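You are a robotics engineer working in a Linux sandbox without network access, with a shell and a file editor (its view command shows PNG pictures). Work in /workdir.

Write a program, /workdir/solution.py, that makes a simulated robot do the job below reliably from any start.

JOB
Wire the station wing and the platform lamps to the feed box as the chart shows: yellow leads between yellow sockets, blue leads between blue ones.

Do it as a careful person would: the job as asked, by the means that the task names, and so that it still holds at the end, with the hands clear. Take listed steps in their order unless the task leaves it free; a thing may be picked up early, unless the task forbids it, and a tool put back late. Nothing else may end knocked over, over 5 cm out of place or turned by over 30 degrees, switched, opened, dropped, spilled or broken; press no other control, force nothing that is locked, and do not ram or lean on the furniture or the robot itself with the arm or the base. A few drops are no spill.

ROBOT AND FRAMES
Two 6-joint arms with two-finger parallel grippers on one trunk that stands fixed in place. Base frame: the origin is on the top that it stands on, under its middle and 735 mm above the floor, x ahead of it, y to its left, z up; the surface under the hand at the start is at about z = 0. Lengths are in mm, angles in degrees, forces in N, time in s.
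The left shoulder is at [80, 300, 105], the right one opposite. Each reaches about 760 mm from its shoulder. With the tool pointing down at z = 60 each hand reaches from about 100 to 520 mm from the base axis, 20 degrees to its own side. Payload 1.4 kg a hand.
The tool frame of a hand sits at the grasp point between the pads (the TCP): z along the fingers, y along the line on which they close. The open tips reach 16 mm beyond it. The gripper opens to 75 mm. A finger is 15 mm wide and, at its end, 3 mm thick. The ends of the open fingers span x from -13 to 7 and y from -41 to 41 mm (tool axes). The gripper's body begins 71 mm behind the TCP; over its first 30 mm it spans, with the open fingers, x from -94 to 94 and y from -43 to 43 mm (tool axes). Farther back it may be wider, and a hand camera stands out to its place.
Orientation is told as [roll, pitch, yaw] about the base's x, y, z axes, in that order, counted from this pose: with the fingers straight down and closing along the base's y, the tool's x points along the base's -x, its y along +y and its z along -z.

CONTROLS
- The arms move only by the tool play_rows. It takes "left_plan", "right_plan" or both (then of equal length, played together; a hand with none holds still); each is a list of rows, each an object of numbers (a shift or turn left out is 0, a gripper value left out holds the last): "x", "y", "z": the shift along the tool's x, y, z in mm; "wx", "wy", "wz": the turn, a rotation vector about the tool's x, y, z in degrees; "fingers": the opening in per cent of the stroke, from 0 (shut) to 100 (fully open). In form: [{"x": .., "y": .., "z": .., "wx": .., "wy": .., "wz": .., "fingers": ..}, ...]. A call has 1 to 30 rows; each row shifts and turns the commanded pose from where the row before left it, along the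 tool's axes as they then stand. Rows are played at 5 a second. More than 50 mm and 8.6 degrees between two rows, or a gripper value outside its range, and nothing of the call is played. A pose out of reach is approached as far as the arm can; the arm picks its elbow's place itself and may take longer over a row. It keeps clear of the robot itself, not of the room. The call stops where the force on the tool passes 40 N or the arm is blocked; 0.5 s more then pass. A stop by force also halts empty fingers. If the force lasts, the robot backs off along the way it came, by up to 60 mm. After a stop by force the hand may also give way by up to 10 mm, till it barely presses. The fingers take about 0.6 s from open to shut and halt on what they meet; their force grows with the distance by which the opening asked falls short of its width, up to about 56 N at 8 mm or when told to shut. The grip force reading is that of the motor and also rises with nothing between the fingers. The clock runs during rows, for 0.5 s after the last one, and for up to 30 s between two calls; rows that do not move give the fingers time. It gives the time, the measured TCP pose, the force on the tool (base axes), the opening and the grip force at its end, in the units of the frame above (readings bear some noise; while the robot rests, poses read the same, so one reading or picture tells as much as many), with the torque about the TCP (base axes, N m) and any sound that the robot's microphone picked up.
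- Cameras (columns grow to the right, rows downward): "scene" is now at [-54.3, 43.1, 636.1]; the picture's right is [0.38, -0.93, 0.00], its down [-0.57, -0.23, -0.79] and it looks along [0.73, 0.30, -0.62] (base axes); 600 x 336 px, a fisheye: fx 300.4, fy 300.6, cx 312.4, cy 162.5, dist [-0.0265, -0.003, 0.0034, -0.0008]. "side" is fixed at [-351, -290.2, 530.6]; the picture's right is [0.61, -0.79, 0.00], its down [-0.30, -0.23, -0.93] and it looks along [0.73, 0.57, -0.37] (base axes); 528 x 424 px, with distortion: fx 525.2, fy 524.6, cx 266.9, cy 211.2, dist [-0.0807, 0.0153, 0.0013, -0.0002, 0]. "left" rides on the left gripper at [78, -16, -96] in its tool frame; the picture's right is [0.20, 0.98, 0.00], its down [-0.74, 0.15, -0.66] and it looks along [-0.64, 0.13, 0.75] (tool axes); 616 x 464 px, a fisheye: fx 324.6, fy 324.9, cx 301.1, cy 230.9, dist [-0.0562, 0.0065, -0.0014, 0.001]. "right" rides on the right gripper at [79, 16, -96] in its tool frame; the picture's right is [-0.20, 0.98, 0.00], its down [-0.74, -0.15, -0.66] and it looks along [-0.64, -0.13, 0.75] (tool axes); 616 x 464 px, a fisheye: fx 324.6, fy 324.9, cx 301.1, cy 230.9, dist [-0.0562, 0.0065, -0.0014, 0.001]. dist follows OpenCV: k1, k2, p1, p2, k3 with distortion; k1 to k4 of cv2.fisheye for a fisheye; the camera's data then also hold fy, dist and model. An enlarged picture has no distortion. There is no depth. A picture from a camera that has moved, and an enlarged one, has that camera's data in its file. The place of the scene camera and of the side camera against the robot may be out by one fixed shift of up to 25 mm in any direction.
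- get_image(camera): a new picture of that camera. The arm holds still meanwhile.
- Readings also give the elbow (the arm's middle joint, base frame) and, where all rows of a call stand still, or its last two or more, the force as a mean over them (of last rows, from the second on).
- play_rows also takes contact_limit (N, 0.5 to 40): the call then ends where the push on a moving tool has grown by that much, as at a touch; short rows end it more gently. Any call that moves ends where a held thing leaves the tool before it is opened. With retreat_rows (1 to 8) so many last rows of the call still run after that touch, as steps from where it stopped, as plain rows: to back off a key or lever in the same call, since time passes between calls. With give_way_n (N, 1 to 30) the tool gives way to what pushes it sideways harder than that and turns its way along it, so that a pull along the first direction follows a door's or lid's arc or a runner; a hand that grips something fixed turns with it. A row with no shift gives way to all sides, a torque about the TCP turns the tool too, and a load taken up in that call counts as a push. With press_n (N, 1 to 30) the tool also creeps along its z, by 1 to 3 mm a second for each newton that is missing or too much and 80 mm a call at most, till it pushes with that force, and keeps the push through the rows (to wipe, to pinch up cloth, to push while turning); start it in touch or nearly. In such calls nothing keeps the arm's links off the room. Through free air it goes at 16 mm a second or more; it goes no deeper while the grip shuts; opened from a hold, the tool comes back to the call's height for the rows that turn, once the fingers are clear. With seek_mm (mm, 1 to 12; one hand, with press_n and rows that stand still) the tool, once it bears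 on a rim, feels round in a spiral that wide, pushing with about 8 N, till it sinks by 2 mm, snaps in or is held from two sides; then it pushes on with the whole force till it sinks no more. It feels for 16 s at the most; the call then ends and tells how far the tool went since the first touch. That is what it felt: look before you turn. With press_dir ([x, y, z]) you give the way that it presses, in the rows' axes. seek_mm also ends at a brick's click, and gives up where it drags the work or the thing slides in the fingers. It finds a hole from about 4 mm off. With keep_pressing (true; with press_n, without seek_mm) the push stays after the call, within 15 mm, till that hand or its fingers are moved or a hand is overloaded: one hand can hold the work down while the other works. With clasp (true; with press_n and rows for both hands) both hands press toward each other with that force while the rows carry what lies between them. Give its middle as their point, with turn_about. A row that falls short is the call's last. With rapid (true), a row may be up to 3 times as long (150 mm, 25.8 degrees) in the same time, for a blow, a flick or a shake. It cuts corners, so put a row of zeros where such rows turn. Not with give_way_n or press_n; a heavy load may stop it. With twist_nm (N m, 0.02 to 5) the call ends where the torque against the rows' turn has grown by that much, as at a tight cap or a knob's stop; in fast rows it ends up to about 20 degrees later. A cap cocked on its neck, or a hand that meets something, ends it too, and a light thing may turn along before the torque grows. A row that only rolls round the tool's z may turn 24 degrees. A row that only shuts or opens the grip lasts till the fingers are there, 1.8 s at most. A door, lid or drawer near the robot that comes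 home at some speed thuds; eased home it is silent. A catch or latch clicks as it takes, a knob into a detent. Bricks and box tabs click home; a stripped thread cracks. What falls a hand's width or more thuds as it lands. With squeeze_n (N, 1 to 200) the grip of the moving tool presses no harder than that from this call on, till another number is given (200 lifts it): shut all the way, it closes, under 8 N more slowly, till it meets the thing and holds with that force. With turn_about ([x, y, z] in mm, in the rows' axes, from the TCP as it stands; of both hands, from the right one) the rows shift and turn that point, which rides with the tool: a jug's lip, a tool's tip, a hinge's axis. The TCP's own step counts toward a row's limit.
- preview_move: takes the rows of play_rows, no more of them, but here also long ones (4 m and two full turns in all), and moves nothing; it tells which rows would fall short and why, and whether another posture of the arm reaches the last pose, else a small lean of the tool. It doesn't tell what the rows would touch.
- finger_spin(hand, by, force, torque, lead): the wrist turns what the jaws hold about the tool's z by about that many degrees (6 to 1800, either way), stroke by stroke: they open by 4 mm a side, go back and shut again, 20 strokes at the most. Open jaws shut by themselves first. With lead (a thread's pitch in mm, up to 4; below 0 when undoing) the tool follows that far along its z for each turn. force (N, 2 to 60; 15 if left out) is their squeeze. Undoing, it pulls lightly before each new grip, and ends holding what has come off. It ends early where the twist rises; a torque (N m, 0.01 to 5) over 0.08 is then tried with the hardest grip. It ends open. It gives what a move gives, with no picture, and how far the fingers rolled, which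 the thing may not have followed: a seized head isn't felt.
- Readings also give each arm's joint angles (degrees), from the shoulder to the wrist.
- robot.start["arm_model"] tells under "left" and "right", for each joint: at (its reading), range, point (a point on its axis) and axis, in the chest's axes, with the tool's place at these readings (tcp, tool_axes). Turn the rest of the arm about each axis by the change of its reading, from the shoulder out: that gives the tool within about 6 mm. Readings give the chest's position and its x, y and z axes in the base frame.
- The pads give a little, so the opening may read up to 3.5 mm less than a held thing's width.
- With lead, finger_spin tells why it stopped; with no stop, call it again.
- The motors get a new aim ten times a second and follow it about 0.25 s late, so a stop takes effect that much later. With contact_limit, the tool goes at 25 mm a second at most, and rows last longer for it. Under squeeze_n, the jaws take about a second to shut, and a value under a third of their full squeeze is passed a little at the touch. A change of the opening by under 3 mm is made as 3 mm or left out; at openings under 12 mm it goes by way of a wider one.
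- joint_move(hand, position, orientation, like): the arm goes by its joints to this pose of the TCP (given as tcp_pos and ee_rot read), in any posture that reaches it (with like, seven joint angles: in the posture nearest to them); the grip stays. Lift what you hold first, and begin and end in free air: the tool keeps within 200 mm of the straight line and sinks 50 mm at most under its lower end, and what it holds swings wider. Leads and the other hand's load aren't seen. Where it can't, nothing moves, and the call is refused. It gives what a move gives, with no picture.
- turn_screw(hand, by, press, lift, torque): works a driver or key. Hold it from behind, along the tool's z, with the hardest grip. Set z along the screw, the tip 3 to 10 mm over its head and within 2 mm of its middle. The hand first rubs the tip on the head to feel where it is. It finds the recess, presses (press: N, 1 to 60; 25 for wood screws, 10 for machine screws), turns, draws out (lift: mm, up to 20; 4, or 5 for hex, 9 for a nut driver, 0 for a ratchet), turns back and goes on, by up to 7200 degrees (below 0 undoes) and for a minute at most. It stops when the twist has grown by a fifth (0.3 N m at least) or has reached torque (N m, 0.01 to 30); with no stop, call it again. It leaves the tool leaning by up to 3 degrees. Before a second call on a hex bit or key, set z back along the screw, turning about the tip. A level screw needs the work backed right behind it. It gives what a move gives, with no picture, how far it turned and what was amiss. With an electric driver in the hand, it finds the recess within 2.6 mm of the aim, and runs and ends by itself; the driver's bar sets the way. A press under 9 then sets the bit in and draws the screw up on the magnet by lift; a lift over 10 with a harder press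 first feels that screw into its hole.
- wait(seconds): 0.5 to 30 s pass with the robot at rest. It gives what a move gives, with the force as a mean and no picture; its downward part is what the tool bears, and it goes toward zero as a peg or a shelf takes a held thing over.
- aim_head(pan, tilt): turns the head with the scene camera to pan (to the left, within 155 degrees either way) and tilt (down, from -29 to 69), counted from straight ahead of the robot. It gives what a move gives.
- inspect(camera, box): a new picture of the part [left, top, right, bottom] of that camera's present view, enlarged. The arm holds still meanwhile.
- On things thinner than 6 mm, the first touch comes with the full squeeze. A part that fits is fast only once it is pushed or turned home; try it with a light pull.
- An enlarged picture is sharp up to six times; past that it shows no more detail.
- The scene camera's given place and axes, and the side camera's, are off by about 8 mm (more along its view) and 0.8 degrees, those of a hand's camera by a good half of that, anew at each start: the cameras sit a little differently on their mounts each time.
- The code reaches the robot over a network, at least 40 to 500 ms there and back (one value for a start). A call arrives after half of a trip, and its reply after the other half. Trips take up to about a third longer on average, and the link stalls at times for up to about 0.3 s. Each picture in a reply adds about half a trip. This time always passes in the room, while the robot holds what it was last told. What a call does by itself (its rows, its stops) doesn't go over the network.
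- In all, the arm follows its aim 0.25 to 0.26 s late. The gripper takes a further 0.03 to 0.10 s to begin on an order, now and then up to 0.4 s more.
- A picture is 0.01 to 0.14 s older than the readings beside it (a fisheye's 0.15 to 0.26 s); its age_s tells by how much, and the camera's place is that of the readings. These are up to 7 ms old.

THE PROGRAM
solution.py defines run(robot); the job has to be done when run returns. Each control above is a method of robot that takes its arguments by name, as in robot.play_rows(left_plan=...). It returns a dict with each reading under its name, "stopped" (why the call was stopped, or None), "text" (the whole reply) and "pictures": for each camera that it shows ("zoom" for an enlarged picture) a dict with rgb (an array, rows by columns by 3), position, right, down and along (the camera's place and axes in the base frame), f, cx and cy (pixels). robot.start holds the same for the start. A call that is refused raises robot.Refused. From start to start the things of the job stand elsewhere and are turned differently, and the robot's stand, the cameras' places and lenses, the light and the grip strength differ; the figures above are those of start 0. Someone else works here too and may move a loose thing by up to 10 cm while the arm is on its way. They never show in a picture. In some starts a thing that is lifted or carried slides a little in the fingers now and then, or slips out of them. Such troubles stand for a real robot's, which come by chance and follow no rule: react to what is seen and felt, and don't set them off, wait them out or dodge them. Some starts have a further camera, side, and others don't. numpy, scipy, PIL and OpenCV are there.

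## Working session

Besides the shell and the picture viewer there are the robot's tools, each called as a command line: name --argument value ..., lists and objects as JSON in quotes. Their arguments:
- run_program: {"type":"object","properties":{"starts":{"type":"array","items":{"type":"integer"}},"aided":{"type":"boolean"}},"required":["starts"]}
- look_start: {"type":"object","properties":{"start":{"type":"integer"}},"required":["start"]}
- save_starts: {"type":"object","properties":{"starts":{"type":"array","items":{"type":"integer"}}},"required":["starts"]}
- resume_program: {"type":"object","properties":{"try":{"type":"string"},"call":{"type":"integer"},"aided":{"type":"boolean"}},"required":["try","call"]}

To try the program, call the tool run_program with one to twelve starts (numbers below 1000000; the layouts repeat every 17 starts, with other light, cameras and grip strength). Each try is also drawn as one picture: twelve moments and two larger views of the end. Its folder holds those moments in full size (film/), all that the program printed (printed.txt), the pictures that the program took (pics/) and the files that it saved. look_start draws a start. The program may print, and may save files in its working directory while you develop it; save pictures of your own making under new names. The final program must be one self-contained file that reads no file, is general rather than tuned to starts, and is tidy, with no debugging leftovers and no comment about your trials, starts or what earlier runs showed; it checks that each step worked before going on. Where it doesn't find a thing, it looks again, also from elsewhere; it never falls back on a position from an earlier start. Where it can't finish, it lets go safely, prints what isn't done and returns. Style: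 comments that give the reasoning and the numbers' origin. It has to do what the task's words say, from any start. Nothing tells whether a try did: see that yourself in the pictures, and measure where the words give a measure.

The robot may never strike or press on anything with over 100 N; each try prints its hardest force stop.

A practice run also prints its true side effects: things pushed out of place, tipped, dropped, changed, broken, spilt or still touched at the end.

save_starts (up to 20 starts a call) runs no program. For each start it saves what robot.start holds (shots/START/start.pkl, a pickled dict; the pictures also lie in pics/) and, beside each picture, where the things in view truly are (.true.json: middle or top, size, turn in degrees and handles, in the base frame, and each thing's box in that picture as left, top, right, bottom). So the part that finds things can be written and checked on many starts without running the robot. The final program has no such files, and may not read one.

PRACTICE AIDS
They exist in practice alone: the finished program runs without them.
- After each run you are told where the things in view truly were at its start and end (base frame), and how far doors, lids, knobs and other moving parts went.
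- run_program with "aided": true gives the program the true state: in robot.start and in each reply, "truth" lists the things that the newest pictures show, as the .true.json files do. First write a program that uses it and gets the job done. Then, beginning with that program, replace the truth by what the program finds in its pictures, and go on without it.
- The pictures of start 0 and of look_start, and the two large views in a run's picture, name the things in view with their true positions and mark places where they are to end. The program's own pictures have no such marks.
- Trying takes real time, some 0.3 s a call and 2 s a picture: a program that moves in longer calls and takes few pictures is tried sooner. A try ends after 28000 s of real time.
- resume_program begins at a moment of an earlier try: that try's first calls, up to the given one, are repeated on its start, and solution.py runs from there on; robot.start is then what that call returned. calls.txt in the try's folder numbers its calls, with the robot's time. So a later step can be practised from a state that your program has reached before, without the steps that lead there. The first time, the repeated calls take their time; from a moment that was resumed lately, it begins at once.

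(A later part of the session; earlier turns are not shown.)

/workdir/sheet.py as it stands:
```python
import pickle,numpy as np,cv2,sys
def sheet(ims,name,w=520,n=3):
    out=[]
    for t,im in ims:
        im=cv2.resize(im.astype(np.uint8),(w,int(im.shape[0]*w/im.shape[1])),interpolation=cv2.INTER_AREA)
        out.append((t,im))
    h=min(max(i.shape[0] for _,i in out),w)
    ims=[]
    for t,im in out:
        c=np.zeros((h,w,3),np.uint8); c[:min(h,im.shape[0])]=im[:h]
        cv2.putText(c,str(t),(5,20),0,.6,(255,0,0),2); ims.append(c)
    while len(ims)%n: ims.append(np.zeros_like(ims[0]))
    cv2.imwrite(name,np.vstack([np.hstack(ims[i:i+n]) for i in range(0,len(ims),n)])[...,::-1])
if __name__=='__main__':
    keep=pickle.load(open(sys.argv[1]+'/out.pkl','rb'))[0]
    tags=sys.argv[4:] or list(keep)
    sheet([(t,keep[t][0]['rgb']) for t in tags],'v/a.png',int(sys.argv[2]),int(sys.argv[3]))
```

```bash
cd /workdir && cat src/p7_work.py
```

```text
# ---------------------------------------------------------------- picking up and putting down
# A plug lies flat but goes in upright, so the hand must turn by 90 degrees with it. It holds the
# plug leaning back as far as its body allows, and then stands 56 degrees from upright at the socket.

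TILT = 34.0
TILTS = (TILT, 25, 15, 5, -5, -15, -25)
OPEN = 22.0   # 4.5 mm of play beside a plug, and clear of its neighbour 34 mm away
HOVER = 16.0  # the fingertips then pass 5 mm over a lying plug


def hold(tilt=TILT, reverse=False, shy=0.0):
    """A lying plug's pose in the tool's frame when the open fingertips touch the table on both sides of it.
    Its pin points to the camera's side unless `reverse`. At full tilt the fingers end 5 mm short of
    its shoulder: the pads then hold 16 mm of the body, which keeps it from pivoting under the push.
    To get past a neighbour, the hand can shy away from one side by some mm, and lean twice as many degrees."""
    axes = turn(-tilt * EY) @ turn((180 - 2 * shy) * EX)
    lowest = max(-axes[:, 2] @ corner for corner in product((7, -8), (-OPEN / 2, OPEN / 2), [16]))
    middle = axes @ (0.2 * tilt - 0.5, shy, AXIS_HEIGHT - lowest)
    axes = axes @ turn(180 * reverse * EZ)
    return pose(axes, middle - axes @ MIDDLE)


def around(plug):
    return apply(plug, [(PIN + 3, 0, 0), (-40, 0, 0), (-13, 15, 0), (-13, -15, 0)])


class Picker:
    """Gets a lying plug into the fingers at full tilt."""

    def __init__(self, hand):
        self.hand, self.arm, self.calibration = hand, hand.arm, hand.calibration
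        self.held = None  # the pose of the plug in the fingers, in the tool's frame

    def leeway(self, plug, grip, obstacles, room=3.0):
        """How far the hand keeps off the obstacles with this grip; below 0 also where it cannot reach."""
        tool = flat(plug) @ inverse(grip)
        if self.hand.room(tool) < room or self.hand.room(shifted(tool, HOVER * EZ)) < 0:
            return -99
        return clearance(tool, OPEN, obstacles)

    def best_grip(self, plug, colour, obstacles, top, failed=()):
        """The cost, the arguments for `hold` and the leeway of the easiest grip on this plug."""
        options = []
        for tilt, reverse in product(TILTS, (False, True)):
            detour = 60 if reverse else 0 if tilt == TILT else 15
            detour += sum(30 for old in failed if abs(old[0] - tilt) < 15 and old[1] == reverse)
            for shy in (0, 2, -2):
                leeway = self.leeway(plug, hold(tilt, reverse, shy), obstacles)
                if leeway == -99 and not shy:
                    break
                tool = flat(plug) @ inverse(hold(tilt, reverse, shy))
                risk = top.clutter(tool, plug, colour) + self.hand.stretch(self.calibration.joints(tool))
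                options.append((detour + abs(tilt - 15) / 5 + 4 * abs(shy) + 6 * max(4 - leeway, 0) ** 1.5 + risk,
                                (tilt, reverse, shy), leeway))
        return min(options, default=(np.inf, None, -99))

    def free_place(self, plug, colour, grip, obstacles, top, anchor):
        """The nearest pose to which the plug can be carried with this grip, and where it can be held at
        full tilt. `anchor` is where its cord is fast, if anywhere."""
        tilt, reverse, _ = grip
        heading, foot, options = heading_of(plug[:3, 0]), self.hand.foot(), []
        for x, y, by in product(range(-290, -60, 20), range(-300, 301, 20), range(-180, 180, 10)):
            place = np.array([x, y, AXIS_HEIGHT])
            if anchor is None or np.linalg.norm(place - anchor) < 370:
                # The cord bends least if the plug swings about a point a finger's length behind it.
                swing = apply(plug, MIDDLE - 60 * EX) + 60 * towards(heading + by)
                # The arm works best from 220 to 420 mm out.
                awkward = max(abs(np.linalg.norm((place - foot)[:2]) - 320) - 100, 0)
                options.append((np.linalg.norm(place - swing) + abs(by) + 1.5 * awkward, place, by))
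        best = (np.inf, None)
        for cost, place, by in sorted(options, key=lambda option: option[0]):
            if cost > best[0]:
                break
            target = lying(place, heading + by)
            # After a reversed grip the hand has to let go, and the cord then turns the plug 30 degrees back.
            needs = [(0, hold(tilt, reverse)), (-35 * np.sign(by), hold(15)) if reverse else (0, hold())]
            if all(self.leeway(lying(place, heading + by + more), need, obstacles, 6) > 7 for more, need in needs):
                tool = target @ inverse(hold())
                cost += top.clutter(tool, plug, colour, 10) + 8 * self.hand.stretch(self.calibration.joints(tool))
                best = min(best, (cost, target), key=lambda b: b[0])
        if best[1] is None:
            raise Trouble("there is no free place to turn the plug at")
        return best[1]

    def go_over(self, tool, height, margin=40):
        """Travels to that height over this pose of the tool."""
        q = self.calibration.joints(tool)
        if self.hand.room(tool) < -5 or not self.hand.travel(self.hand.corrected(q, tool, shifted(tool, height * EZ)), margin):
            raise Trouble("the hand cannot get there")

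    def see_lying(self, guesses, colour):
        """The pose of the plug that lies near one of these poses, as the hand's camera sees it."""
        camera = self.hand.camera()
        close = self.hand.enlarged(camera, np.concatenate([around(guess) for guess in guesses]))
        plug, merit = None, 0
        starts = [(0, 0, 0), *((*by, 0) for by in ((6, 0), (-6, 0), (0, 4), (0, -4))),
                  (0, 0, 14), (0, 0, -14), (12, 0, 0), (-12, 0, 0)]
        for roll, (along, aside, by), guess in product((0, 30), starts, guesses):
            start = lying(apply(guess, MIDDLE + (along, aside, 0)), heading_of(guess[:3, 0]) + by) @ pose(turn(roll * EX))
            fit, share = fit_plug(close, camera, start, colour, (8, 5, 10, 5, 5, 4), self.hand.past_fingers)
            # A fit that floats over the table or sinks into it has most likely caught the wrong edges.
            share -= 0.02 * max(abs(apply(fit, MIDDLE)[2] - AXIS_HEIGHT) - 3, 0)
            if share > merit:
                plug, merit = fit, share
            if merit > 0.72:
                break
        say('  lying', merit and apply(plug, MIDDLE).round(1), merit and round(heading_of(plug[:3, 0])), merit and np.degrees(plug[2, :2]).round(0), round(merit, 2), (roll, along, aside, by))
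        dump('lying', close, camera=camera, guesses=guesses, colour=colour, tool=self.hand.tool(), width=self.arm.width, fit=plug, share=merit)
        if merit < 0.3:
            raise Trouble("the plug is not clearly seen")
        return plug

    def find(self, plug, colour):
        """Looks for the plug from above; the head's camera may have had it some mm wrong, or it was moved."""
        wide, camera, _ = self.hand.look()
        middle, heading = apply(plug, MIDDLE), heading_of(plug[:3, 0])
        found = [apply(p, MIDDLE) for p, _ in TopView([(wide, self.hand.camera())], middle - 80, middle + 80).plugs(colour, 0.65)
                 if abs(p[:3, 0] @ plug[:3, 0]) > 0.9]
        nearest = min(found, key=lambda place: np.linalg.norm(place - middle), default=middle)
        dump('find', wide, camera=camera, plug=plug, colour=colour)
        # Its twin lies 40 mm away.
        if np.linalg.norm(nearest - middle) > 18 + self.hand.stretch(self.arm.q):
            nearest = middle
        return self.see_lying([lying(nearest, heading), lying(middle, heading)], colour)

    def land(self, plug, colour, grip, width):
        """Sets the fingertips down on the table so that the plug lies at `grip` in the tool's frame.
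        They hover, looking and correcting, till the slanting way down will pass on either side of
        the plug's widest line and end at the right point of its length."""
        arm, hand = self.arm, self.hand
        arm.grip(60)
        self.go_over(flat(plug) @ inverse(grip), 52)
        plug = self.find(plug, colour)
        arm.grip(width)
        goal = arm.q
        for attempt in range(6):
            axes = flat(plug)[:3, :3]
            up = axes @ (hand.rising(plug) @ axes * (HOVER, HOVER - AXIS_HEIGHT, HOVER))
            goal = hand.corrected(goal, hand.tool(), shifted(flat(plug) @ inverse(grip), up), 1 if attempt < 2 else 0.7)
            if not hand.arrive(goal):
                raise Trouble("the hand met something over the plug")
            plug = self.see_lying([plug], colour)
            miss = apply(hand.tool() @ grip, MIDDLE) - apply(plug, MIDDLE) - up
            along, aside, _ = (miss - miss[2] * hand.rising(plug)) @ axes
            say('  hover', round(along, 1), round(aside, 1), round(miss[2], 1))
            if max(abs(along) - 0.5, abs(aside), abs(miss[2]) - 3.5) < 1.3 + 0.3 * attempt:
                # Pressed onto the table, leaning fingers would skid forward; so they come down by steps.
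                for short in (3, 0, 0):
                    height = apply(hand.tool() @ grip, MIDDLE)[2] - apply(plug, MIDDLE)[2]
                    if height > 1.3:
                        hand.sink(height - short)
                say('  landed', (apply(hand.tool() @ grip, MIDDLE) - apply(plug, MIDDLE)) @ flat(plug)[:3, :3], arm.reply['left_contact_force'])
                return plug
        raise Trouble("the fingers do not come to rest beside the plug")

    def nudge(self, plug, colour, way, obstacles):
        """Draws a plug so far away from the board with the shut fingers."""
        arm, hand, middle, skin = self.arm, self.hand, apply(plug, MIDDLE), skin_of([plug])
        # The tips, 6 mm thick, go down just behind the plug, or midway between its flat top and the box's face.
        behind = skin[np.abs(skin[:, 1] - middle[1]) < 9, 0].max() + 5
        tip = np.array([min(behind, (middle[0] + FRONT) / 2 + 2), middle[1], 0])
        tall = obstacles[obstacles[:, 2] > DECK + 4]
        tools = [pose(turn(-15 * EY) @ turn(heading * EZ) @ turn(-tilt * EY) @ turn(180 * EX), tip) @ pose(place=-16 * EZ)
                 for heading in (90, -90) for tilt in (0, 10, -10, 20, -20)]
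        tool = max(tools, key=lambda t: min(hand.room(t), 8) + min(clearance(t, 0, tall), 3))
        say('  NUDGE', way, tip, [round(hand.room(t)) for t in tools], round(hand.room(tool)), round(clearance(tool, 0, tall), 1))
        grip = inverse(tool) @ flat(plug)
        plug = self.land(plug, colour, grip, 0)
        # The soft wrist trails by some mm, so the readings have to tell when the stroke is done.
        goal, end = raised(arm.q, -6), apply(plug, MIDDLE)[0] - way + 6.4 + 3
        for _ in range(15):
            left = apply(hand.tool(), 16 * EZ)[0] - end
            say('  stroke', round(left, 1), apply(hand.tool(), 16 * EZ), arm.reply['left_contact_force'])
            if left < 1.5:
                break
            goal = hand.corrected(goal, hand.tool(), shifted(hand.tool(), -max(0.6 * left, 3) * EX))
            arm.sweep([goal], 1, 5)
        dump('nudged', hand.picture())
        self.lift()

    def lift(self):
        """Lifts the hand off the table: first with the shoulder alone, then up and away from the board."""
        self.hand.sink(-12)
        self.hand.shift(35 * EZ - 8 * EX)

    def shut(self, grip, colour):
        self.arm.grip(0)
        self.held = grip
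        say('  grip', self.arm.width, self.arm.reply['t'])
        self.lift()
        self.see_held(colour)

    def see_held(self, colour, close=None):
        """Measures how the plug sits in the fingers; it may have slid or turned since the last look."""
        # The pads give, so the body's 11 to 13 mm read as 9.5 to 12.
        if self.arm.width < 7.5:
            self.held = None
            raise Trouble("the plug is not in the fingers")
        mount = self.calibration.mount()
        close = close or self.hand.enlarged(mount, around(self.held))

        def clear(points):
            return (np.abs(points[:, 1]) < 4) | (points @ (0.83, 0, 0.56) > 16)

        best = (None, 0)
        for lower, shift, roll, pivot in product((0, 4), (0, -4, 4, 9), (0, 30), (0, -7, 7, -15)):
            start = self.held @ pose(turn(pivot * EY) @ turn(roll * EX), (shift, 0, -lower))
            best = max(best, fit_plug(close, mount, start, colour, (10, 8, 2, 4, 2, 3), clear), key=lambda fit: fit[1])
            if best[1] > 0.82:
                break
        say('  held', best[1] and turn_of(inverse(hold()) @ best[0]).round(0), best[1] and (apply(inverse(hold()) @ best[0], MIDDLE) - MIDDLE).round(1), round(best[1], 2), self.arm.width)
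        dump('held', close, camera=mount, guess=self.held, colour=colour, width=self.arm.width, fit=best[0], share=best[1])
        if best[1] < 0.4:
            raise Trouble("the plug in the fingers is not clearly seen")
        self.held = best[0]

    def sits_well(self):
        """Whether the held plug's shoulder stands clear of the fingertips, with enough of its body between them.
        With the hand over 62 degrees from upright at the socket, its camera would touch the table."""
        along, _, up = apply(inverse(hold()) @ self.held, MIDDLE) - MIDDLE
        return -4.5 < along < 5.5 and -5 < up < 4 and 42 < np.degrees(np.arccos(self.held[2, 0])) < 62 and self.arm.width < 13.2

    def put_down(self, target, grip):
        """Brings the held plug down at this pose, till the fingertips bear on the table."""
        tool = target @ inverse(grip)
        self.go_over(tool, 30, 20)
        self.hand.arrive(self.calibration.joints(shifted(tool, 10 * self.hand.rising(tool))))
        self.hand.sink(13 + 3 * self.hand.give())  # 3 mm for the calibration's doubt, and 3 N

    def let_go(self):
        self.arm.grip(OPEN, squeeze_n=200)
        self.held = None
        self.lift()

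    def pivot(self, target, colour, tilt):
        """Lays the plug down and leans the hand back to full tilt. The table keeps the plug level, so that
        it turns between the lightly shut pads and its cord cannot pull it away."""
        arm = self.arm
        self.put_down(target, hold(tilt))
        # Where the hand stopped is where the table is; it aims under that, to keep in touch with 4 N.
        level = apply(self.hand.tool() @ hold(tilt), MIDDLE)[2]
        target = shifted(target, (level - AXIS_HEIGHT - 2 - 4 * self.hand.give()) * EZ)
        say('  down', level - AXIS_HEIGHT, arm.reply['left_contact_force'])
        arm.grip(0, squeeze_n=5)
        arm.follow([self.calibration.joints(target @ inverse(hold(t)))
                    for t in np.linspace(tilt, TILT + 1, int((TILT - tilt) / 3) + 2)[1:]])
        height = apply(self.hand.tool() @ hold(), MIDDLE)[2] - level
        say('  pivoted', difference(self.hand.tool(), target @ inverse(hold()))[:5], round(height, 1), arm.width, arm.reply['left_contact_force'])
        if height > 1.5:
            self.hand.sink(height)
        # For a moment the fingers are just loose, so that the plug drops flat onto the table.
        arm.grip(16, squeeze_n=200)
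        self.shut(hold(), colour)

    def take(self, plug, colour, grip, obstacles, top, anchor):
        """Tells whether the plug is now held as it must be; if not, it has been turned for the next try."""
        tilt, reverse, _ = grip
        self.land(plug, colour, hold(*grip), OPEN)
        self.shut(hold(tilt, reverse), colour)
        if tilt == TILT and not reverse and self.sits_well():
            return True
        target = self.free_place(plug, colour, grip, obstacles, top, anchor)
        say('  TURN to' if reverse else '  REGRIP at', apply(target, MIDDLE).round(0), round(heading_of(target[:3, 0])))
        if reverse:
            self.put_down(target, hold(tilt, True))
            self.let_go()
            return False
        self.pivot(target, colour, tilt)
        if not self.sits_well():
            raise Trouble("the plug does not sit well in the fingers")
        return True


# ---------------------------------------------------------------- plugging in

class Plugger:
    """Puts the held plug into a socket."""

    def __init__(self, picker):
        self.picker, self.hand, self.arm, self.calibration = picker, picker.hand, picker.arm, picker.calibration

    def upright(self, socket, grip, wish=0):
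        """The pose of a plug that is home in the socket, for a hand with this grip that heads as near
        to `wish` as its joints and the neighbouring plugs allow."""
        radial = heading_of(socket - self.hand.foot())
        neighbours = skin_of(standing(other) for other in self.hand.taken if (other != socket).any())

        def merit(heading):
            tool = standing(socket, heading) @ inverse(grip)
            return (min(self.hand.room(tool), 12) * 10 + min(clearance(tool, OPEN, neighbours), 8) * 10
                    - abs(heading - wish) * 0.6 - abs(heading - radial) * 0.5)

        return standing(socket, max(range(-45, 46, 5), key=merit))

    def see_at_socket(self, socket, colour, camera):
        """The poses of the camera, which is near `camera`, and of the held plug."""
        mount = self.calibration.mount()
        points = np.r_[around(camera @ inverse(mount) @ self.picker.held), [socket + (0, 12, -4), socket - (0, 12, 4)]]
        close, wide = self.hand.enlarged(camera, points), self.hand.picture()
        self.picker.see_held(colour, close)
        best = (None, None, 0, 0)
        for drop in (0, 4, -4, 8):
            best = max(best, track_board([wide], shifted(camera, -drop * EZ)), key=lambda fit: fit[3])
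            if best[2] > 0.7:
                break
        camera, _, share, count = track_board([close, wide], best[0], (5, 3, 3))
        plug = camera @ inverse(mount) @ self.picker.held
        say('  socket tip', (apply(plug, PIN * EX) - socket).round(1), 'lean', -np.degrees(plug[:2, 0]).round(1), round(share, 2), count, self.arm.reply['left_contact_force'])
        if share < 0.4:
            dump('nosocket', wide, camera=camera)
            raise Trouble("the socket is not clearly seen")
        return camera, plug

    def aim(self, socket, colour, home):
        """Brings the pin's tip to 3.5 mm over the hole, whose funnel takes it from 2 mm off.
        Gives the camera's pose and the tip's height."""
        hand, goal = self.hand, self.arm.q
        # On the way down the shoulder will lean the plug 2 degrees forward, so it starts leaning back.
        home = home @ pose(place=PIN * EX) @ pose(turn(2 * EY)) @ pose(place=-PIN * EX)
        wide, camera, _ = hand.look()
        dump('aim', wide, camera=camera)
        self.picker.see_held(colour)
        for attempt in range(8):
            if not self.picker.sits_well():
                raise Trouble("the plug has slid in the fingers")
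            # The plug's roll about its own axis is of no account.
            axis = self.picker.held[:3, 0]
            up = unit(np.cross(axis, -EY))
            held = pose(np.c_[axis, np.cross(up, axis), up], self.picker.held[:3, 3])
            wanted = shifted(home, PIN * EZ + (9 if attempt == 0 else 3.5) * hand.rising(home)) @ inverse(held)
            goal = hand.corrected(goal, camera @ inverse(self.calibration.mount()), wanted, 1 if attempt < 2 else 0.6)
            before = hand.camera()
            if not hand.arrive(goal, steeply=False):
                raise Trouble("the hand met something over the socket")
            camera, plug = self.see_at_socket(socket, colour, hand.camera() @ inverse(before) @ camera)
            miss = apply(plug, PIN * EX) - socket
            if np.linalg.norm(miss - miss[2] * hand.rising(home)) < 0.7 + 0.2 * attempt and miss[2] < 11:
                return camera, miss[2]
        raise Trouble("the pin does not come to rest over the socket")

    def press(self, socket, forces):
        """Presses down on the plug with these forces in turn, till it is heard to snap home.
        25 N would bend the soft wrist by 25 degrees, so each joint is commanded ahead of where it is by just
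        its share of a straight downward force, and by its friction."""
        arm, board = self.arm, self.calibration.board()
        first, friction = arm.q, np.array((0, LAG_UP[1], LAG_UP[2], -LAG_DOWN[3], 0, 0))

        def push(force):
            commands = np.linspace(arm.command, arm.q + friction + lead_for(arm.q, apply(board, socket), -force * board[:3, 2]), 4)[1:]
            played = arm.reaches(commands) and arm.play(commands, 2)
            say('  press', force, (arm.command - arm.q).round(1), (np.array(arm.reply['left_contact_force']) @ board[:3, :3]).round(1), arm.reply['left_ft_torque'], difference(tool_at(arm.q), tool_at(first)).round(1))
            # If the hand has turned by 7 degrees, the plug is turning in the fingers.
            return played and np.linalg.norm(turn_of(inverse(tool_at(first)) @ tool_at(arm.q))) < 7

        for force in forces:
            if not push(force):
                break
            if arm.snapped:
                push(force)  # the snap comes a millimetre or two before the end
                break

    def ease(self):
        """Under a push the joints are wound up like springs; they must be eased before the fingers open."""
        arm = self.arm
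        arm.play(np.linspace(arm.command, arm.q, int(np.abs(arm.command - arm.q).max() / 3) + 2)[1:])

    def leave(self):
        """Lets go of the standing plug and draws the fingers straight back."""
        self.ease()
        self.arm.grip(OPEN)
        self.picker.held = None
        self.hand.shift(-45 * self.hand.tool()[:3, 2], 8)

    def enter(self, socket, colour, home):
        """Lets the pin down into the hole; tells whether it is in. If not, the hand is up again."""
        arm, depth = self.arm, 0
        camera, height = self.aim(socket, colour, home)
        arm.snapped = False
        try:
            # The pin slides in freely for 4 mm; if it has not under 8 N, it stands on the rim.
            self.hand.sink(height + 5)
            self.press(socket, [8])
            depth = TOP - apply(self.see_at_socket(socket, colour, shifted(camera, -(height + 4) * EZ))[1], PIN * EX)[2]
        finally:
            inside = depth > 2 or arm.snapped
            if not inside:
                self.ease()
                self.hand.shift(20 * EZ, 5)
        return inside

    def insert(self, socket, colour, wish):
        """Puts the held plug into the socket and lets go of it. Tells whether it snapped home."""
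        home = self.upright(socket, hold(), wish)
        say('  SOCKET', socket[1], round(heading_of(-home[:3, 2])))
        if not self.hand.travel(self.calibration.joints(shifted(home @ inverse(hold()), home[:3, 2] * 25 + 50 * EZ))):
            raise Trouble("the way to the socket is blocked")
        if not any(self.enter(socket, colour, home) for _ in range(3)):
            raise Trouble("the pin does not find the hole")
        # Beyond 22 N the wrist trails so far that the robot may take the arm to be blocked.
        if not self.arm.snapped:
            self.press(socket, range(10, 23, 2))
        self.leave()
        say('  INSERTED', self.arm.snapped, self.arm.reply['t'])
        return self.arm.snapped

    def seat(self, socket, colour, depth):
        """Pushes home a plug that stands only so deep in its socket. A steeper grip halves the lever
        on the wrist, so that it can push harder. Tells whether the plug snapped home."""
        arm, hand, mount = self.arm, self.hand, self.calibration.mount()
        for steeper in (26, 21, 16, 10, 0):
            grip = hold() @ pose(place=MIDDLE + 2 * EX) @ pose(turn(steeper * EY)) @ pose(place=-MIDDLE - 2 * EX)
            tool = shifted(self.upright(socket, grip), (PIN - depth) * EZ) @ inverse(grip)
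            if hand.room(tool) > 6:
                break
        say('  SEAT', socket[1], round(depth, 1), steeper, round(heading_of(tool[:3, 2])))
        arm.grip(OPEN)
        if not hand.travel(self.calibration.joints(shifted(tool, -60 * tool[:3, 2]))):
            raise Trouble("the way to the socket is blocked")
        goal, camera = arm.q, hand.look()[1]
        try:
            for back in (25, 0, 0, 0, 0):
                goal = hand.corrected(goal, camera @ inverse(mount), shifted(tool, -back * tool[:3, 2]))
                if not hand.arrive(goal):
                    raise Trouble("the hand met something at the socket")
                wide, camera, _ = hand.look()
                dump('seat', wide, camera=camera)
                say('  seat', back, difference(camera @ inverse(mount), tool).round(1))
                if np.linalg.norm((camera @ inverse(mount) - tool)[:3, 3]) < 2:
                    break
            if arm.grip(0) < 7.5:
                raise Trouble("the plug is not in the fingers")
            say('  grip', arm.width)
            arm.snapped = False
            self.press(socket, (6, 10, 14, 17, 20, 23, 26, 29, 32, 35))
        finally:
            self.leave()
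        say('  SEATED', arm.snapped, arm.reply['t'])
        return arm.snapped
```

```bash
cd /workdir && ls runs | tail -20 && cat brief.py && python3 brief.py runs/022_start81 runs/022_start52 runs/022_start67 runs/022_start72 runs/022_start60 2>&1 | cut -c1-220
```

```text
017_start38
017_start41
018_start43
018_start47
019_start47
020_start49
020_start51
020_start55
020_start58
020_start60
020_start64
021_start4
022_start52
022_start53
022_start62
022_start63
022_start67
022_start72
022_start77
022_start81
import sys,re
for d in sys.argv[1:]:
    print('==',d); out=[]
    for l in open(d+'/log.txt'):
        s=re.sub(r'\s+',' ',l.strip()).replace('. ',' ').replace('.]',']').replace('[ ','[')
        if s.startswith('PLUG'):
            w=s.split(' ',2); out.append(w[1][0]+' '+re.sub(r'STATION WING','STAT',w[2]).replace('PLATFORM','PLAT').replace('False','F').replace('True','REV').replace('34.0','34'))
        elif not out: continue
        elif s.startswith('DEPTH'): out[-1]+=' |D '+' '.join(s.split(' ')[2:4])
        elif s.startswith('FINAL'): out.append('final')
        elif s.startswith('HEARD') and 'snap' not in s: out[-1]+=' |'+s[:50]
        elif s.startswith(('TURN','REGRIP','NUDGE','TROUBLE','STOPPED','SOCKET','INSERTED','SEAT','NOTE')):
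            out[-1]+=' |'+s.replace('TROUBLE the','!').replace('SOCKET','S').replace('INSERTED','IN').replace('REGRIP at','RG')[:18 if s.startswith('NUDGE') else 46]
    print('\n'.join(out))
== runs/022_start81
b PLAT [-57 46 5] 115 (-15, F, 0) 6.0 28.7 |RG [-150 40 6] 125 |S -231.8 25 |IN True 120.2 |D 14.2 0.72
y PLAT [-40 -102 5] 120 (25, REV, 2) 1.2 126.4 |NUDGE 15 [-28.03 -
y PLAT [-62 -102 5] 128 (-25, F, 2) 0.8 166.9 |NUDGE 15 [-58.93 -
y PLAT [-62 -102 5] 127 (-5, F, 0) 4.1 207.2 |RG [-190 -80 6] 127 |S -197.8 -30 |IN True 298.3 |D 12.9 0.7
y STAT [-180 108 6] -67 (15, F, 0) 18.3 304.4 |RG [-150 80 6] -57 |S 231.8 0 |IN True 390.5 |D 14.1 0.84
y WING [-219 93 6] -112 (15, F, 0) 20.0 396.6 |RG [-270 120 6] -172 |S -60.95 40 |IN True 484.9 |D 14.3 0.7
b STAT [-76 145 5] -53 (5, F, 0) 17.5 490.9 |RG [-130 80 6] -53 |S 197.8 0 |IN True 605.2 |D 13.9 0.61
b LAMPS [-93 28 5] 116 (5, F, 0) 10.5 611.4 |RG [-130 60 6] 116 |S 60.95 0 |IN True 700.9 |D 13.6 0.77
y LAMPS [-92 -117 5] 141 (15, F, 0) 3.9 706.7 |RG [-150 -100 6] 141 |S 94.95 0 |IN True 791.5 |D 13.7 0.66
final |D 13.9 0.64 |D 13.8 0.76 |D 13.2 0.64 |D 13.9 0.84 |D 13.8 0.73 |D 13.7 0.69 |D 14.0 0.68
== runs/022_start52
b STAT [-38 36 6] -103 (-25, F, 2) -0.5 30.3 |NUDGE 12 [-27 35.9
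y PLAT [-42 -74 6] 119 (34, REV, 2) 3.7 72.9 |TURN to [-90 -20 6] 139
y PLAT [-90 -22 5] 135 (5, F, 0) 7.1 122.6 |RG [-130 20 6] 115 |S -197.8 -25 |! plug has slid in the fingers
b STAT [-56 36 6] -116 (-25, F, -2) 0.1 208.2 |NUDGE 12 [-56.81 5
b STAT [-53 35 6] -116 (-25, F, 0) 5.6 255.8 |RG [-170 -20 6] -86 |S 197.8 0 |IN False 364.9 |D 8.3 0.88 |SEAT 197.8 8.3 26 45 |SEATED True 406.1 |D 14.3 0.79
y STAT [-143 129 6] -84 (5, F, 0) 16.4 412.8 |RG [-190 40 6] -64 |! plug does not sit well in the fingers
b PLAT [-155 -70 5] 112 (34, F, 0) 17.1 490.2 |S -231.8 25 |STOPPED stopped in row 4 (left hand): the forc |IN False 588.2 |NOTE anchored [0.27 -1.79 1.34 -1.79 1.21 -1.0 |D 8.5 0.17 |SEAT -231.8 8.5 26 0 |! plug is not 
y PLAT [-121 -10 5] 139 (15, F, 0) 9.4 619.3 |RG [-170 0 6] 139 |S -197.8 -25 |! plug has slid in the fingers
y STAT [-194 47 6] -73 (15, F, 0) 15.8 700.7 |RG [-230 20 6] -73 |S 231.8 5 |IN True 796.5 |D 13.7 0.79
y PLAT [-171 -2 5] 142 (34, F, -2) 7.2 803.3 |S -197.8 -25 |! plug has slid in the fingers
y PLAT [-208 0 5] 143 (34, F, 0) 9.2 885.2 |S -197.8 -25 |IN False 980.4 |D 13.0 0.69 |SEAT -197.8 13.0 26 0 |SEATED False 1026.6 |D 13.9 0.71
y WING [-201 121 6] -125 (5, F, 0) 20.0 1032.8 |RG [-250 160 6] 175 |! plug is not in the fingers
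y WING [-254 157 6] -161 (-15, F, 0) 20.0 1099.0 |RG [-290 180 6] 179 |! plug does not sit well in the fingers
b WING [-89 32 6] -105 (15, F, 0) 14.5 1173.3 |RG [-70 0 6] -65 |STOPPED stopped in row 1 (left hand): the held |! plug is not in the fingers |NOTE anchored [-0.11 -1.81 -1.56 1.33 0.98 -0.
y WING [-291 180 6] -173 (25, F, 0) 20.0 1240.8 |RG [-290 140 6] -173 |! plug does not sit well in the fingers
b WING [-66 1 6] -89 (-5, F, 0) 20.0 1309.4 |RG [-90 -20 6] -79 |S -94.95 40 |IN True 1452.8 |D 14.2 0.71
y WING [-291 141 5] -169 (34, F, 0) 20.0 1459.3 |S -60.95 25 |IN True 1530.5 |D 13.5 0.77
final |D 13.5 0.79 |D 13.8 0.72 |D 3.1 0.25 |D 13.9 0.77 |D 13.5 0.76 |D 14.0 0.71
== runs/022_start67
b STAT [-59 101 5] -70 (34, F, 0) 15.2 26.7 |S 197.8 35 |IN True 85.1 |D 14.2 0.71
y PLAT [-74 -133 6] 79 (-5, F, 0) 18.2 90.3 |RG [-130 -60 6] 59 |S -197.8 0 |IN True 160.1 |D 14.5 0.66
b PLAT [-175 -20 6] 66 (34, F, 0) 18.0 166.2 |S -231.8 0 |IN True 225.8 |D 14.6 0.66
y STAT [-174 71 6] -124 (34, F, 0) 13.7 232.1 |S 231.8 -35 |IN True 295.4 |D 10.4 0.6
b LAMPS [-207 -8 5] 119 (15, F, 0) 20.0 300.5 |RG [-210 40 6] 119 |S 60.95 -45 |IN True 393.3 |D 13.2 0.76
y LAMPS [-113 -117 5] 92 (5, F, 0) 20.0 398.2 |RG [-110 -80 6] 52 |! plug is not in the fingers
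y LAMPS [-102 -68 6] 78 (-15, F, 0) 20.0 448.7 |RG [-90 -40 6] 58 |! plug does not sit well in the fingers
y LAMPS [-89 -35 5] 75 (25, F, 0) 20.0 510.0 |RG [-90 0 6] 75 |S 94.95 -45 |IN True 585.6 |D 13.9 0.63
y WING [-203 91 5] -121 (34, F, 0) 20.0 590.6 |S -60.95 0 |IN True 650.0 |D 14.4 0.66
b WING [-54 81 6] -114 (-15, F, 0) 4.5 655.3 |RG [-130 40 6] -114 |S -94.95 0 |IN True 739.8 |D 14.6 0.7
final |D 13.7 0.75 |D 14.6 0.7 |D 13.8 0.74 |D 9.7 0.61 |D 11.1 0.81 |D 14.3 0.69 |D 14.2 0.67 |D 13.6 0.64
== runs/022_start72
y PLAT [-39 -64 5] 108 (-25, F, -2) -0.8 32.5 |NUDGE 12 [-27.48 -
b STAT [-57 39 6] -128 (-25, F, -2) 3.0 68.2 |RG [-130 20 6] -108 |S 197.8 0 |IN True 171.0 |D 16.8 0.7
y PLAT [-55 -63 5] 108 (-15, F, 0) 3.3 177.2 |RG [-130 -60 6] 108 |S -197.8 5 |! plug has slid in the fingers
y STAT [-146 122 6] -96 (15, F, 0) 18.3 259.3 |RG [-150 80 6] -96 |S 231.8 0 |IN True 353.6 |D 13.4 0.74
y PLAT [-130 -62 5] 129 (34, F, -2) 5.3 360.2 |S -197.8 10 |IN True 421.5 |D 14.0 0.69
b PLAT [-174 -37 6] 86 (34, F, 0) 18.2 427.2 |S -231.8 0 |IN True 508.5 |D 14.2 0.66
y WING [-185 124 6] -129 (15, F, 0) 20.0 514.4 |RG [-230 140 6] -159 |S -60.95 40 |IN True 597.0 |D 14.6 0.71
b WING [-72 61 6] -119 (-5, F, 0) 8.7 602.7 |RG [-110 20 6] -109 |S -94.95 40 |IN True 696.8 |D 14.3 0.73
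b LAMPS [-210 -35 5] 121 (34, F, 0) 20.0 702.6 |S 60.95 0 |! plug has slid in the fingers
b LAMPS [-165 7 5] 56 (5, REV, 0) 20.0 775.0 |TURN to [-150 40 6] 46
y LAMPS [-80 -76 5] 108 (15, F, 0) 9.3 821.5 |RG [-110 -20 6] 108 |S 94.95 0 |IN True 905.9 |D 13.9 0.77
b LAMPS [-156 43 6] 55 (15, REV, 0) 20.0 911.6 |TURN to [-150 40 6] 45
b LAMPS [-151 43 5] 45 (15, REV, 0) 17.2 954.5 |TURN to [-170 60 6] 125
b LAMPS [-179 66 5] 80 (15, REV, 0) 20.0 1003.3 |TURN to [-150 100 6] 70
b LAMPS [-151 103 5] 69 (5, REV, 0) 20.0 1045.8 |TURN to [-190 80 6] 59
b LAMPS [-191 79 5] 73 (15, REV, 0) 20.0 1085.9 |TURN to [-150 100 6] 63
b LAMPS [-149 101 5] 64 (5, REV, 0) 20.0 1128.8 |TURN to [-90 -20 6] 54
b LAMPS [-92 -19 6] 32 (5, REV, 0) 6.2 1167.9 |! plug is not in the fingers
b LAMPS [-92 -19 6] 30 (-15, REV, 0) 20.0 1205.0 |TURN to [-150 20 6] 110
final |D 16.9 0.64 |D 13.9 0.72 |D 10.4 0.61 |D 16.6 0.55 |D 13.9 0.74 |D 13.9 0.76 |D 14.0 0.65
== runs/022_start60
Traceback (most recent call last):
  File "/workdir/brief.py", line 4, in <module>
    for l in open(d+'/log.txt'):
             ~~~~^^^^^^^^^^^^^^
FileNotFoundError: [Errno 2] No such file or directory: 'runs/022_start60/log.txt'
```

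```bash
cd /workdir; cat dev.py; cat ds.py; cat meta.py
```

```text
import core
core.say=lambda *a:None; core.say_if=lambda *a:None; core.dump=lambda *a,**k:None
from core import *
import pickle
np.set_printoptions(precision=2,suppress=True,linewidth=200)
class R: pass
def robot(s):
    r=R(); r.start=pickle.load(open(f'shots/{s}/start.pkl','rb')); return r
import sys,glob,cv2
from sheet import sheet
# ds.py RUNNO W N start:id ...
run,w,n=sys.argv[1],int(sys.argv[2]),int(sys.argv[3]); ims=[]
for a in sys.argv[4:]:
    s,ids=a.split(':')
    for i in ids.split(','):
        for f in sorted(glob.glob(f'runs/{run}_start{s}/d{int(i):03d}_*.jpg')): ims.append((s+' '+f.split('/')[-1][1:-4],cv2.imread(f)[...,::-1]))
sheet(ims,'v/a.png',w,n)
import pickle,cv2,numpy as np,core
def records(run):
    out=[]
    with open(run+'/meta.pkl','rb') as f:
        while True:
            try: d=pickle.load(f); d['run']=run; out.append(d)
            except EOFError: return out
def picture(d):
    p=core.Picture.__new__(core.Picture); p.rgb=cv2.imread(d['run']+'/'+d['name'])[...,::-1].astype(np.float32)
    p.size=np.array(p.rgb.shape[1::-1]); p.read,p.focal,p.centre,p.fisheye=d['read'],d['focal'],d['centre'],d['fisheye']; return p
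```

```bash
cd /workdir && tail -32 runs/022_start81/log.txt | cut -c1-200; ls runs/022_start81 | tail -30; ls runs/022_start81/film
```

```text
  held [ 0.  1. -0.] [-1.8 -0.   0.3] 0.85 11.4
   # 125 held
  socket tip [-0.7 -0.2  2.6] lean [-1.9  0.3] 0.75 311 [0.2, -0.1, 0.8]
  press 8 [ 0.   2.9  2.7  5.   2.4 -0.2] [1.3 1.5 6.7] [-0.09, 0.01, 0.02] [ 0.5  0.3  0.4  1.   1.9 -6.6]
  held [ 0.  1. -0.] [-1.8 -0.   0.2] 0.84 11.4
   # 126 held
  socket tip [-0.5 -0.  -7.1] lean [-1.   0.6] 0.66 269 [2.1, 0.2, 6.7]
  press 10 [ 0.   3.8  3.1  6.3  3.6 -0.4] [ 0.5  0.3 11.4] [-0.13, -0.03, 0.01] [ 0.2  0.3  0.1  0.1  0.8 -4.9]
  press 12 [ 0.   4.7  3.8  7.2  4.6 -0.6] [-0.3 -0.9 12.7] [-0.15, -0.02, 0.02] [ 0.2  0.5  0.1 -0.3  0.8 -7.2]
  press 14 [ 0.   5.5  4.   8.9  5.4 -0.8] [-0.6 -0.8 16. ] [-0.14, 0.02, 0.02] [ 0.2  0.7  0.1 -1.2  0.7 -9.2]
  HEARD ['heard: snap'] 784.5
  press 16 [ 0.   5.5  4.8 10.2  6.3 -0.6] [-1.   0.4 18.5] [-0.09, 0.04, 0.04] [  0.3   1.1  -0.1  -1.5   0.4 -14.4]
  press 16 [ 0.1  6.1  4.9 10.1  6.2 -0.8] [-0.7 -1.3 18.3] [-0.09, 0.02, 0.05] [  0.3   1.   -0.   -1.    1.  -14.5]
  INSERTED True 791.5
  DEPTH 94.95 13.7 0.66 [(14, np.float64(0.66)), (14, np.float64(0.64)), (14, np.float64(0.66)), (9, np.float64(0.5)), (10, np.float64(0.4)), (9, np.float64(0.54)), (9, np.float64(0.51)), (9, np.float
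   # 127 depth
   # 128 survey
FINAL
  DEPTH 197.8 13.9 0.64 [(14, np.float64(0.64)), (14, np.float64(0.62)), (14, np.float64(0.63)), (8, np.float64(0.46)), (9, np.float64(0.44)), (9, np.float64(0.47)), (8, np.float64(0.46)), (8, np.floa
   # 129 depth
  DEPTH 60.95 13.8 0.76 [(14, np.float64(0.75)), (14, np.float64(0.76)), (14, np.float64(0.75)), (10, np.float64(0.6)), (9, np.float64(0.6)), (9, np.float64(0.6)), (8, np.float64(0.61)), (9, np.float6
   # 130 depth
  DEPTH -231.8 13.2 0.64 [(13, np.float64(0.43)), (14, np.float64(0.63)), (14, np.float64(0.63)), (13, np.float64(0.64)), (10, np.float64(0.53)), (13, np.float64(0.62)), (6, np.float64(0.47)), (6, np.
   # 131 depth
  DEPTH 231.8 13.9 0.84 [(14, np.float64(0.84)), (14, np.float64(0.84)), (14, np.float64(0.84)), (10, np.float64(0.66)), (9, np.float64(0.32)), (11, np.float64(0.36)), (8, np.float64(0.58)), (8, np.fl
   # 132 depth
  DEPTH -60.95 13.8 0.73 [(13, np.float64(0.39)), (14, np.float64(0.73)), (14, np.float64(0.73)), (10, np.float64(0.54)), (10, np.float64(0.53)), (9, np.float64(0.52)), (8, np.float64(0.53)), (8, np.f
   # 133 depth
  DEPTH 94.95 13.7 0.69 [(14, np.float64(0.68)), (14, np.float64(0.69)), (14, np.float64(0.69)), (9, np.float64(0.53)), (10, np.float64(0.42)), (9, np.float64(0.52)), (9, np.float64(0.53)), (9, np.flo
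   # 134 depth
  DEPTH -197.8 14.0 0.68 [(14, np.float64(0.59)), (14, np.float64(0.67)), (14, np.float64(0.68)), (13, np.float64(0.51)), (10, np.float64(0.53)), (12, np.float64(0.62)), (2, np.float64(0.4)), (2, np.f
   # 135 depth
d113_before.jpg
d114_find.jpg
d115_lying.jpg
d116_lying.jpg
d117_lying.jpg
d118_held.jpg
d119_held.jpg
d120_aim.jpg
d121_held.jpg
d122_held.jpg
d123_held.jpg
d124_held.jpg
d125_held.jpg
d126_held.jpg
d127_depth.jpg
d128_survey.jpg
d129_depth.jpg
d130_depth.jpg
d131_depth.jpg
d132_depth.jpg
d133_depth.jpg
d134_depth.jpg
d135_depth.jpg
film
film.png
log.txt
meta.pkl
pics
printed.txt
solution.py
00_0s.png
01_63s.png
02_134s.png
03_226s.png
04_387s.png
05_472s.png
06_526s.png
07_651s.png
08_789s.png
09_804s.png
10_807s.png
11_810s.png
```

```bash
cd /workdir && grep -n "survey\|PLUG" runs/022_start81/log.txt | cut -c1-120 | tail -32; python3 ds.py 022 900 1 81:128
```

```text
148:PLUG yellow PLATFORM [ -62. -102.    5.] 127 (-5, False, 0) 4.1 207.2
195:  survey blue 0.98 0.77 [-107.  120.    5.] 125 FLIP
196:  survey blue 0.98 0.91 [-93.  28.   5.] 116 
197:  survey yellow 1.0 0.88 [ -92. -117.    5.] 142 
198:  survey yellow 0.98 0.9 [-217.   92.    6.] -67 
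199:  survey yellow 0.97 0.88 [-180.  108.    6.] -67 
200:  survey yellow 0.64 0.31 [-185.  125.    6.] 96 
201:  survey yellow 0.62 0.28 [-221.  110.    6.] -82 FLIP
202:   # 46 survey
204:PLUG yellow STATION WING [-180.  108.    6.] -67 (15, False, 0) 18.3 304.4
252:  survey blue 0.98 0.76 [-107.  120.    5.] 125 FLIP
253:  survey blue 0.98 0.9 [-93.  28.   5.] 116 
254:  survey yellow 1.0 0.88 [ -92. -117.    5.] 141 
255:  survey yellow 0.98 0.9 [-219.   93.    6.] -112 
256:  survey yellow 0.62 0.29 [-216.  109.    6.] 90 
257:   # 61 survey
259:PLUG yellow WING [-219.   93.    6.] -112 (15, False, 0) 20.0 396.6
312:  survey blue 0.99 0.78 [-107.  120.    5.] 125 FLIP
313:  survey blue 0.98 0.9 [-93.  28.   5.] 116 
314:  survey blue 0.98 0.7 [-76. 145.   5.] -53 
315:  survey yellow 1.0 0.85 [ -92. -117.    5.] 142 
316:  survey yellow 0.6 0.43 [-42.  92.   6.] 26 FLIP
317:   # 77 survey
319:PLUG blue STATION WING [-76. 145.   5.] -53 (5, False, 0) 17.5 490.9
381:  survey blue 0.98 0.9 [-93.  28.   5.] 116 
382:  survey yellow 1.0 0.86 [ -92. -117.    5.] 141 
383:   # 96 survey
385:PLUG blue LAMPS [-93.  28.   5.] 116 (5, False, 0) 10.5 611.4
436:  survey yellow 1.0 0.88 [ -92. -117.    5.] 141 
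437:   # 112 survey
439:PLUG yellow LAMPS [ -92. -117.    5.] 141 (15, False, 0) 3.9 706.7
491:   # 128 survey
```

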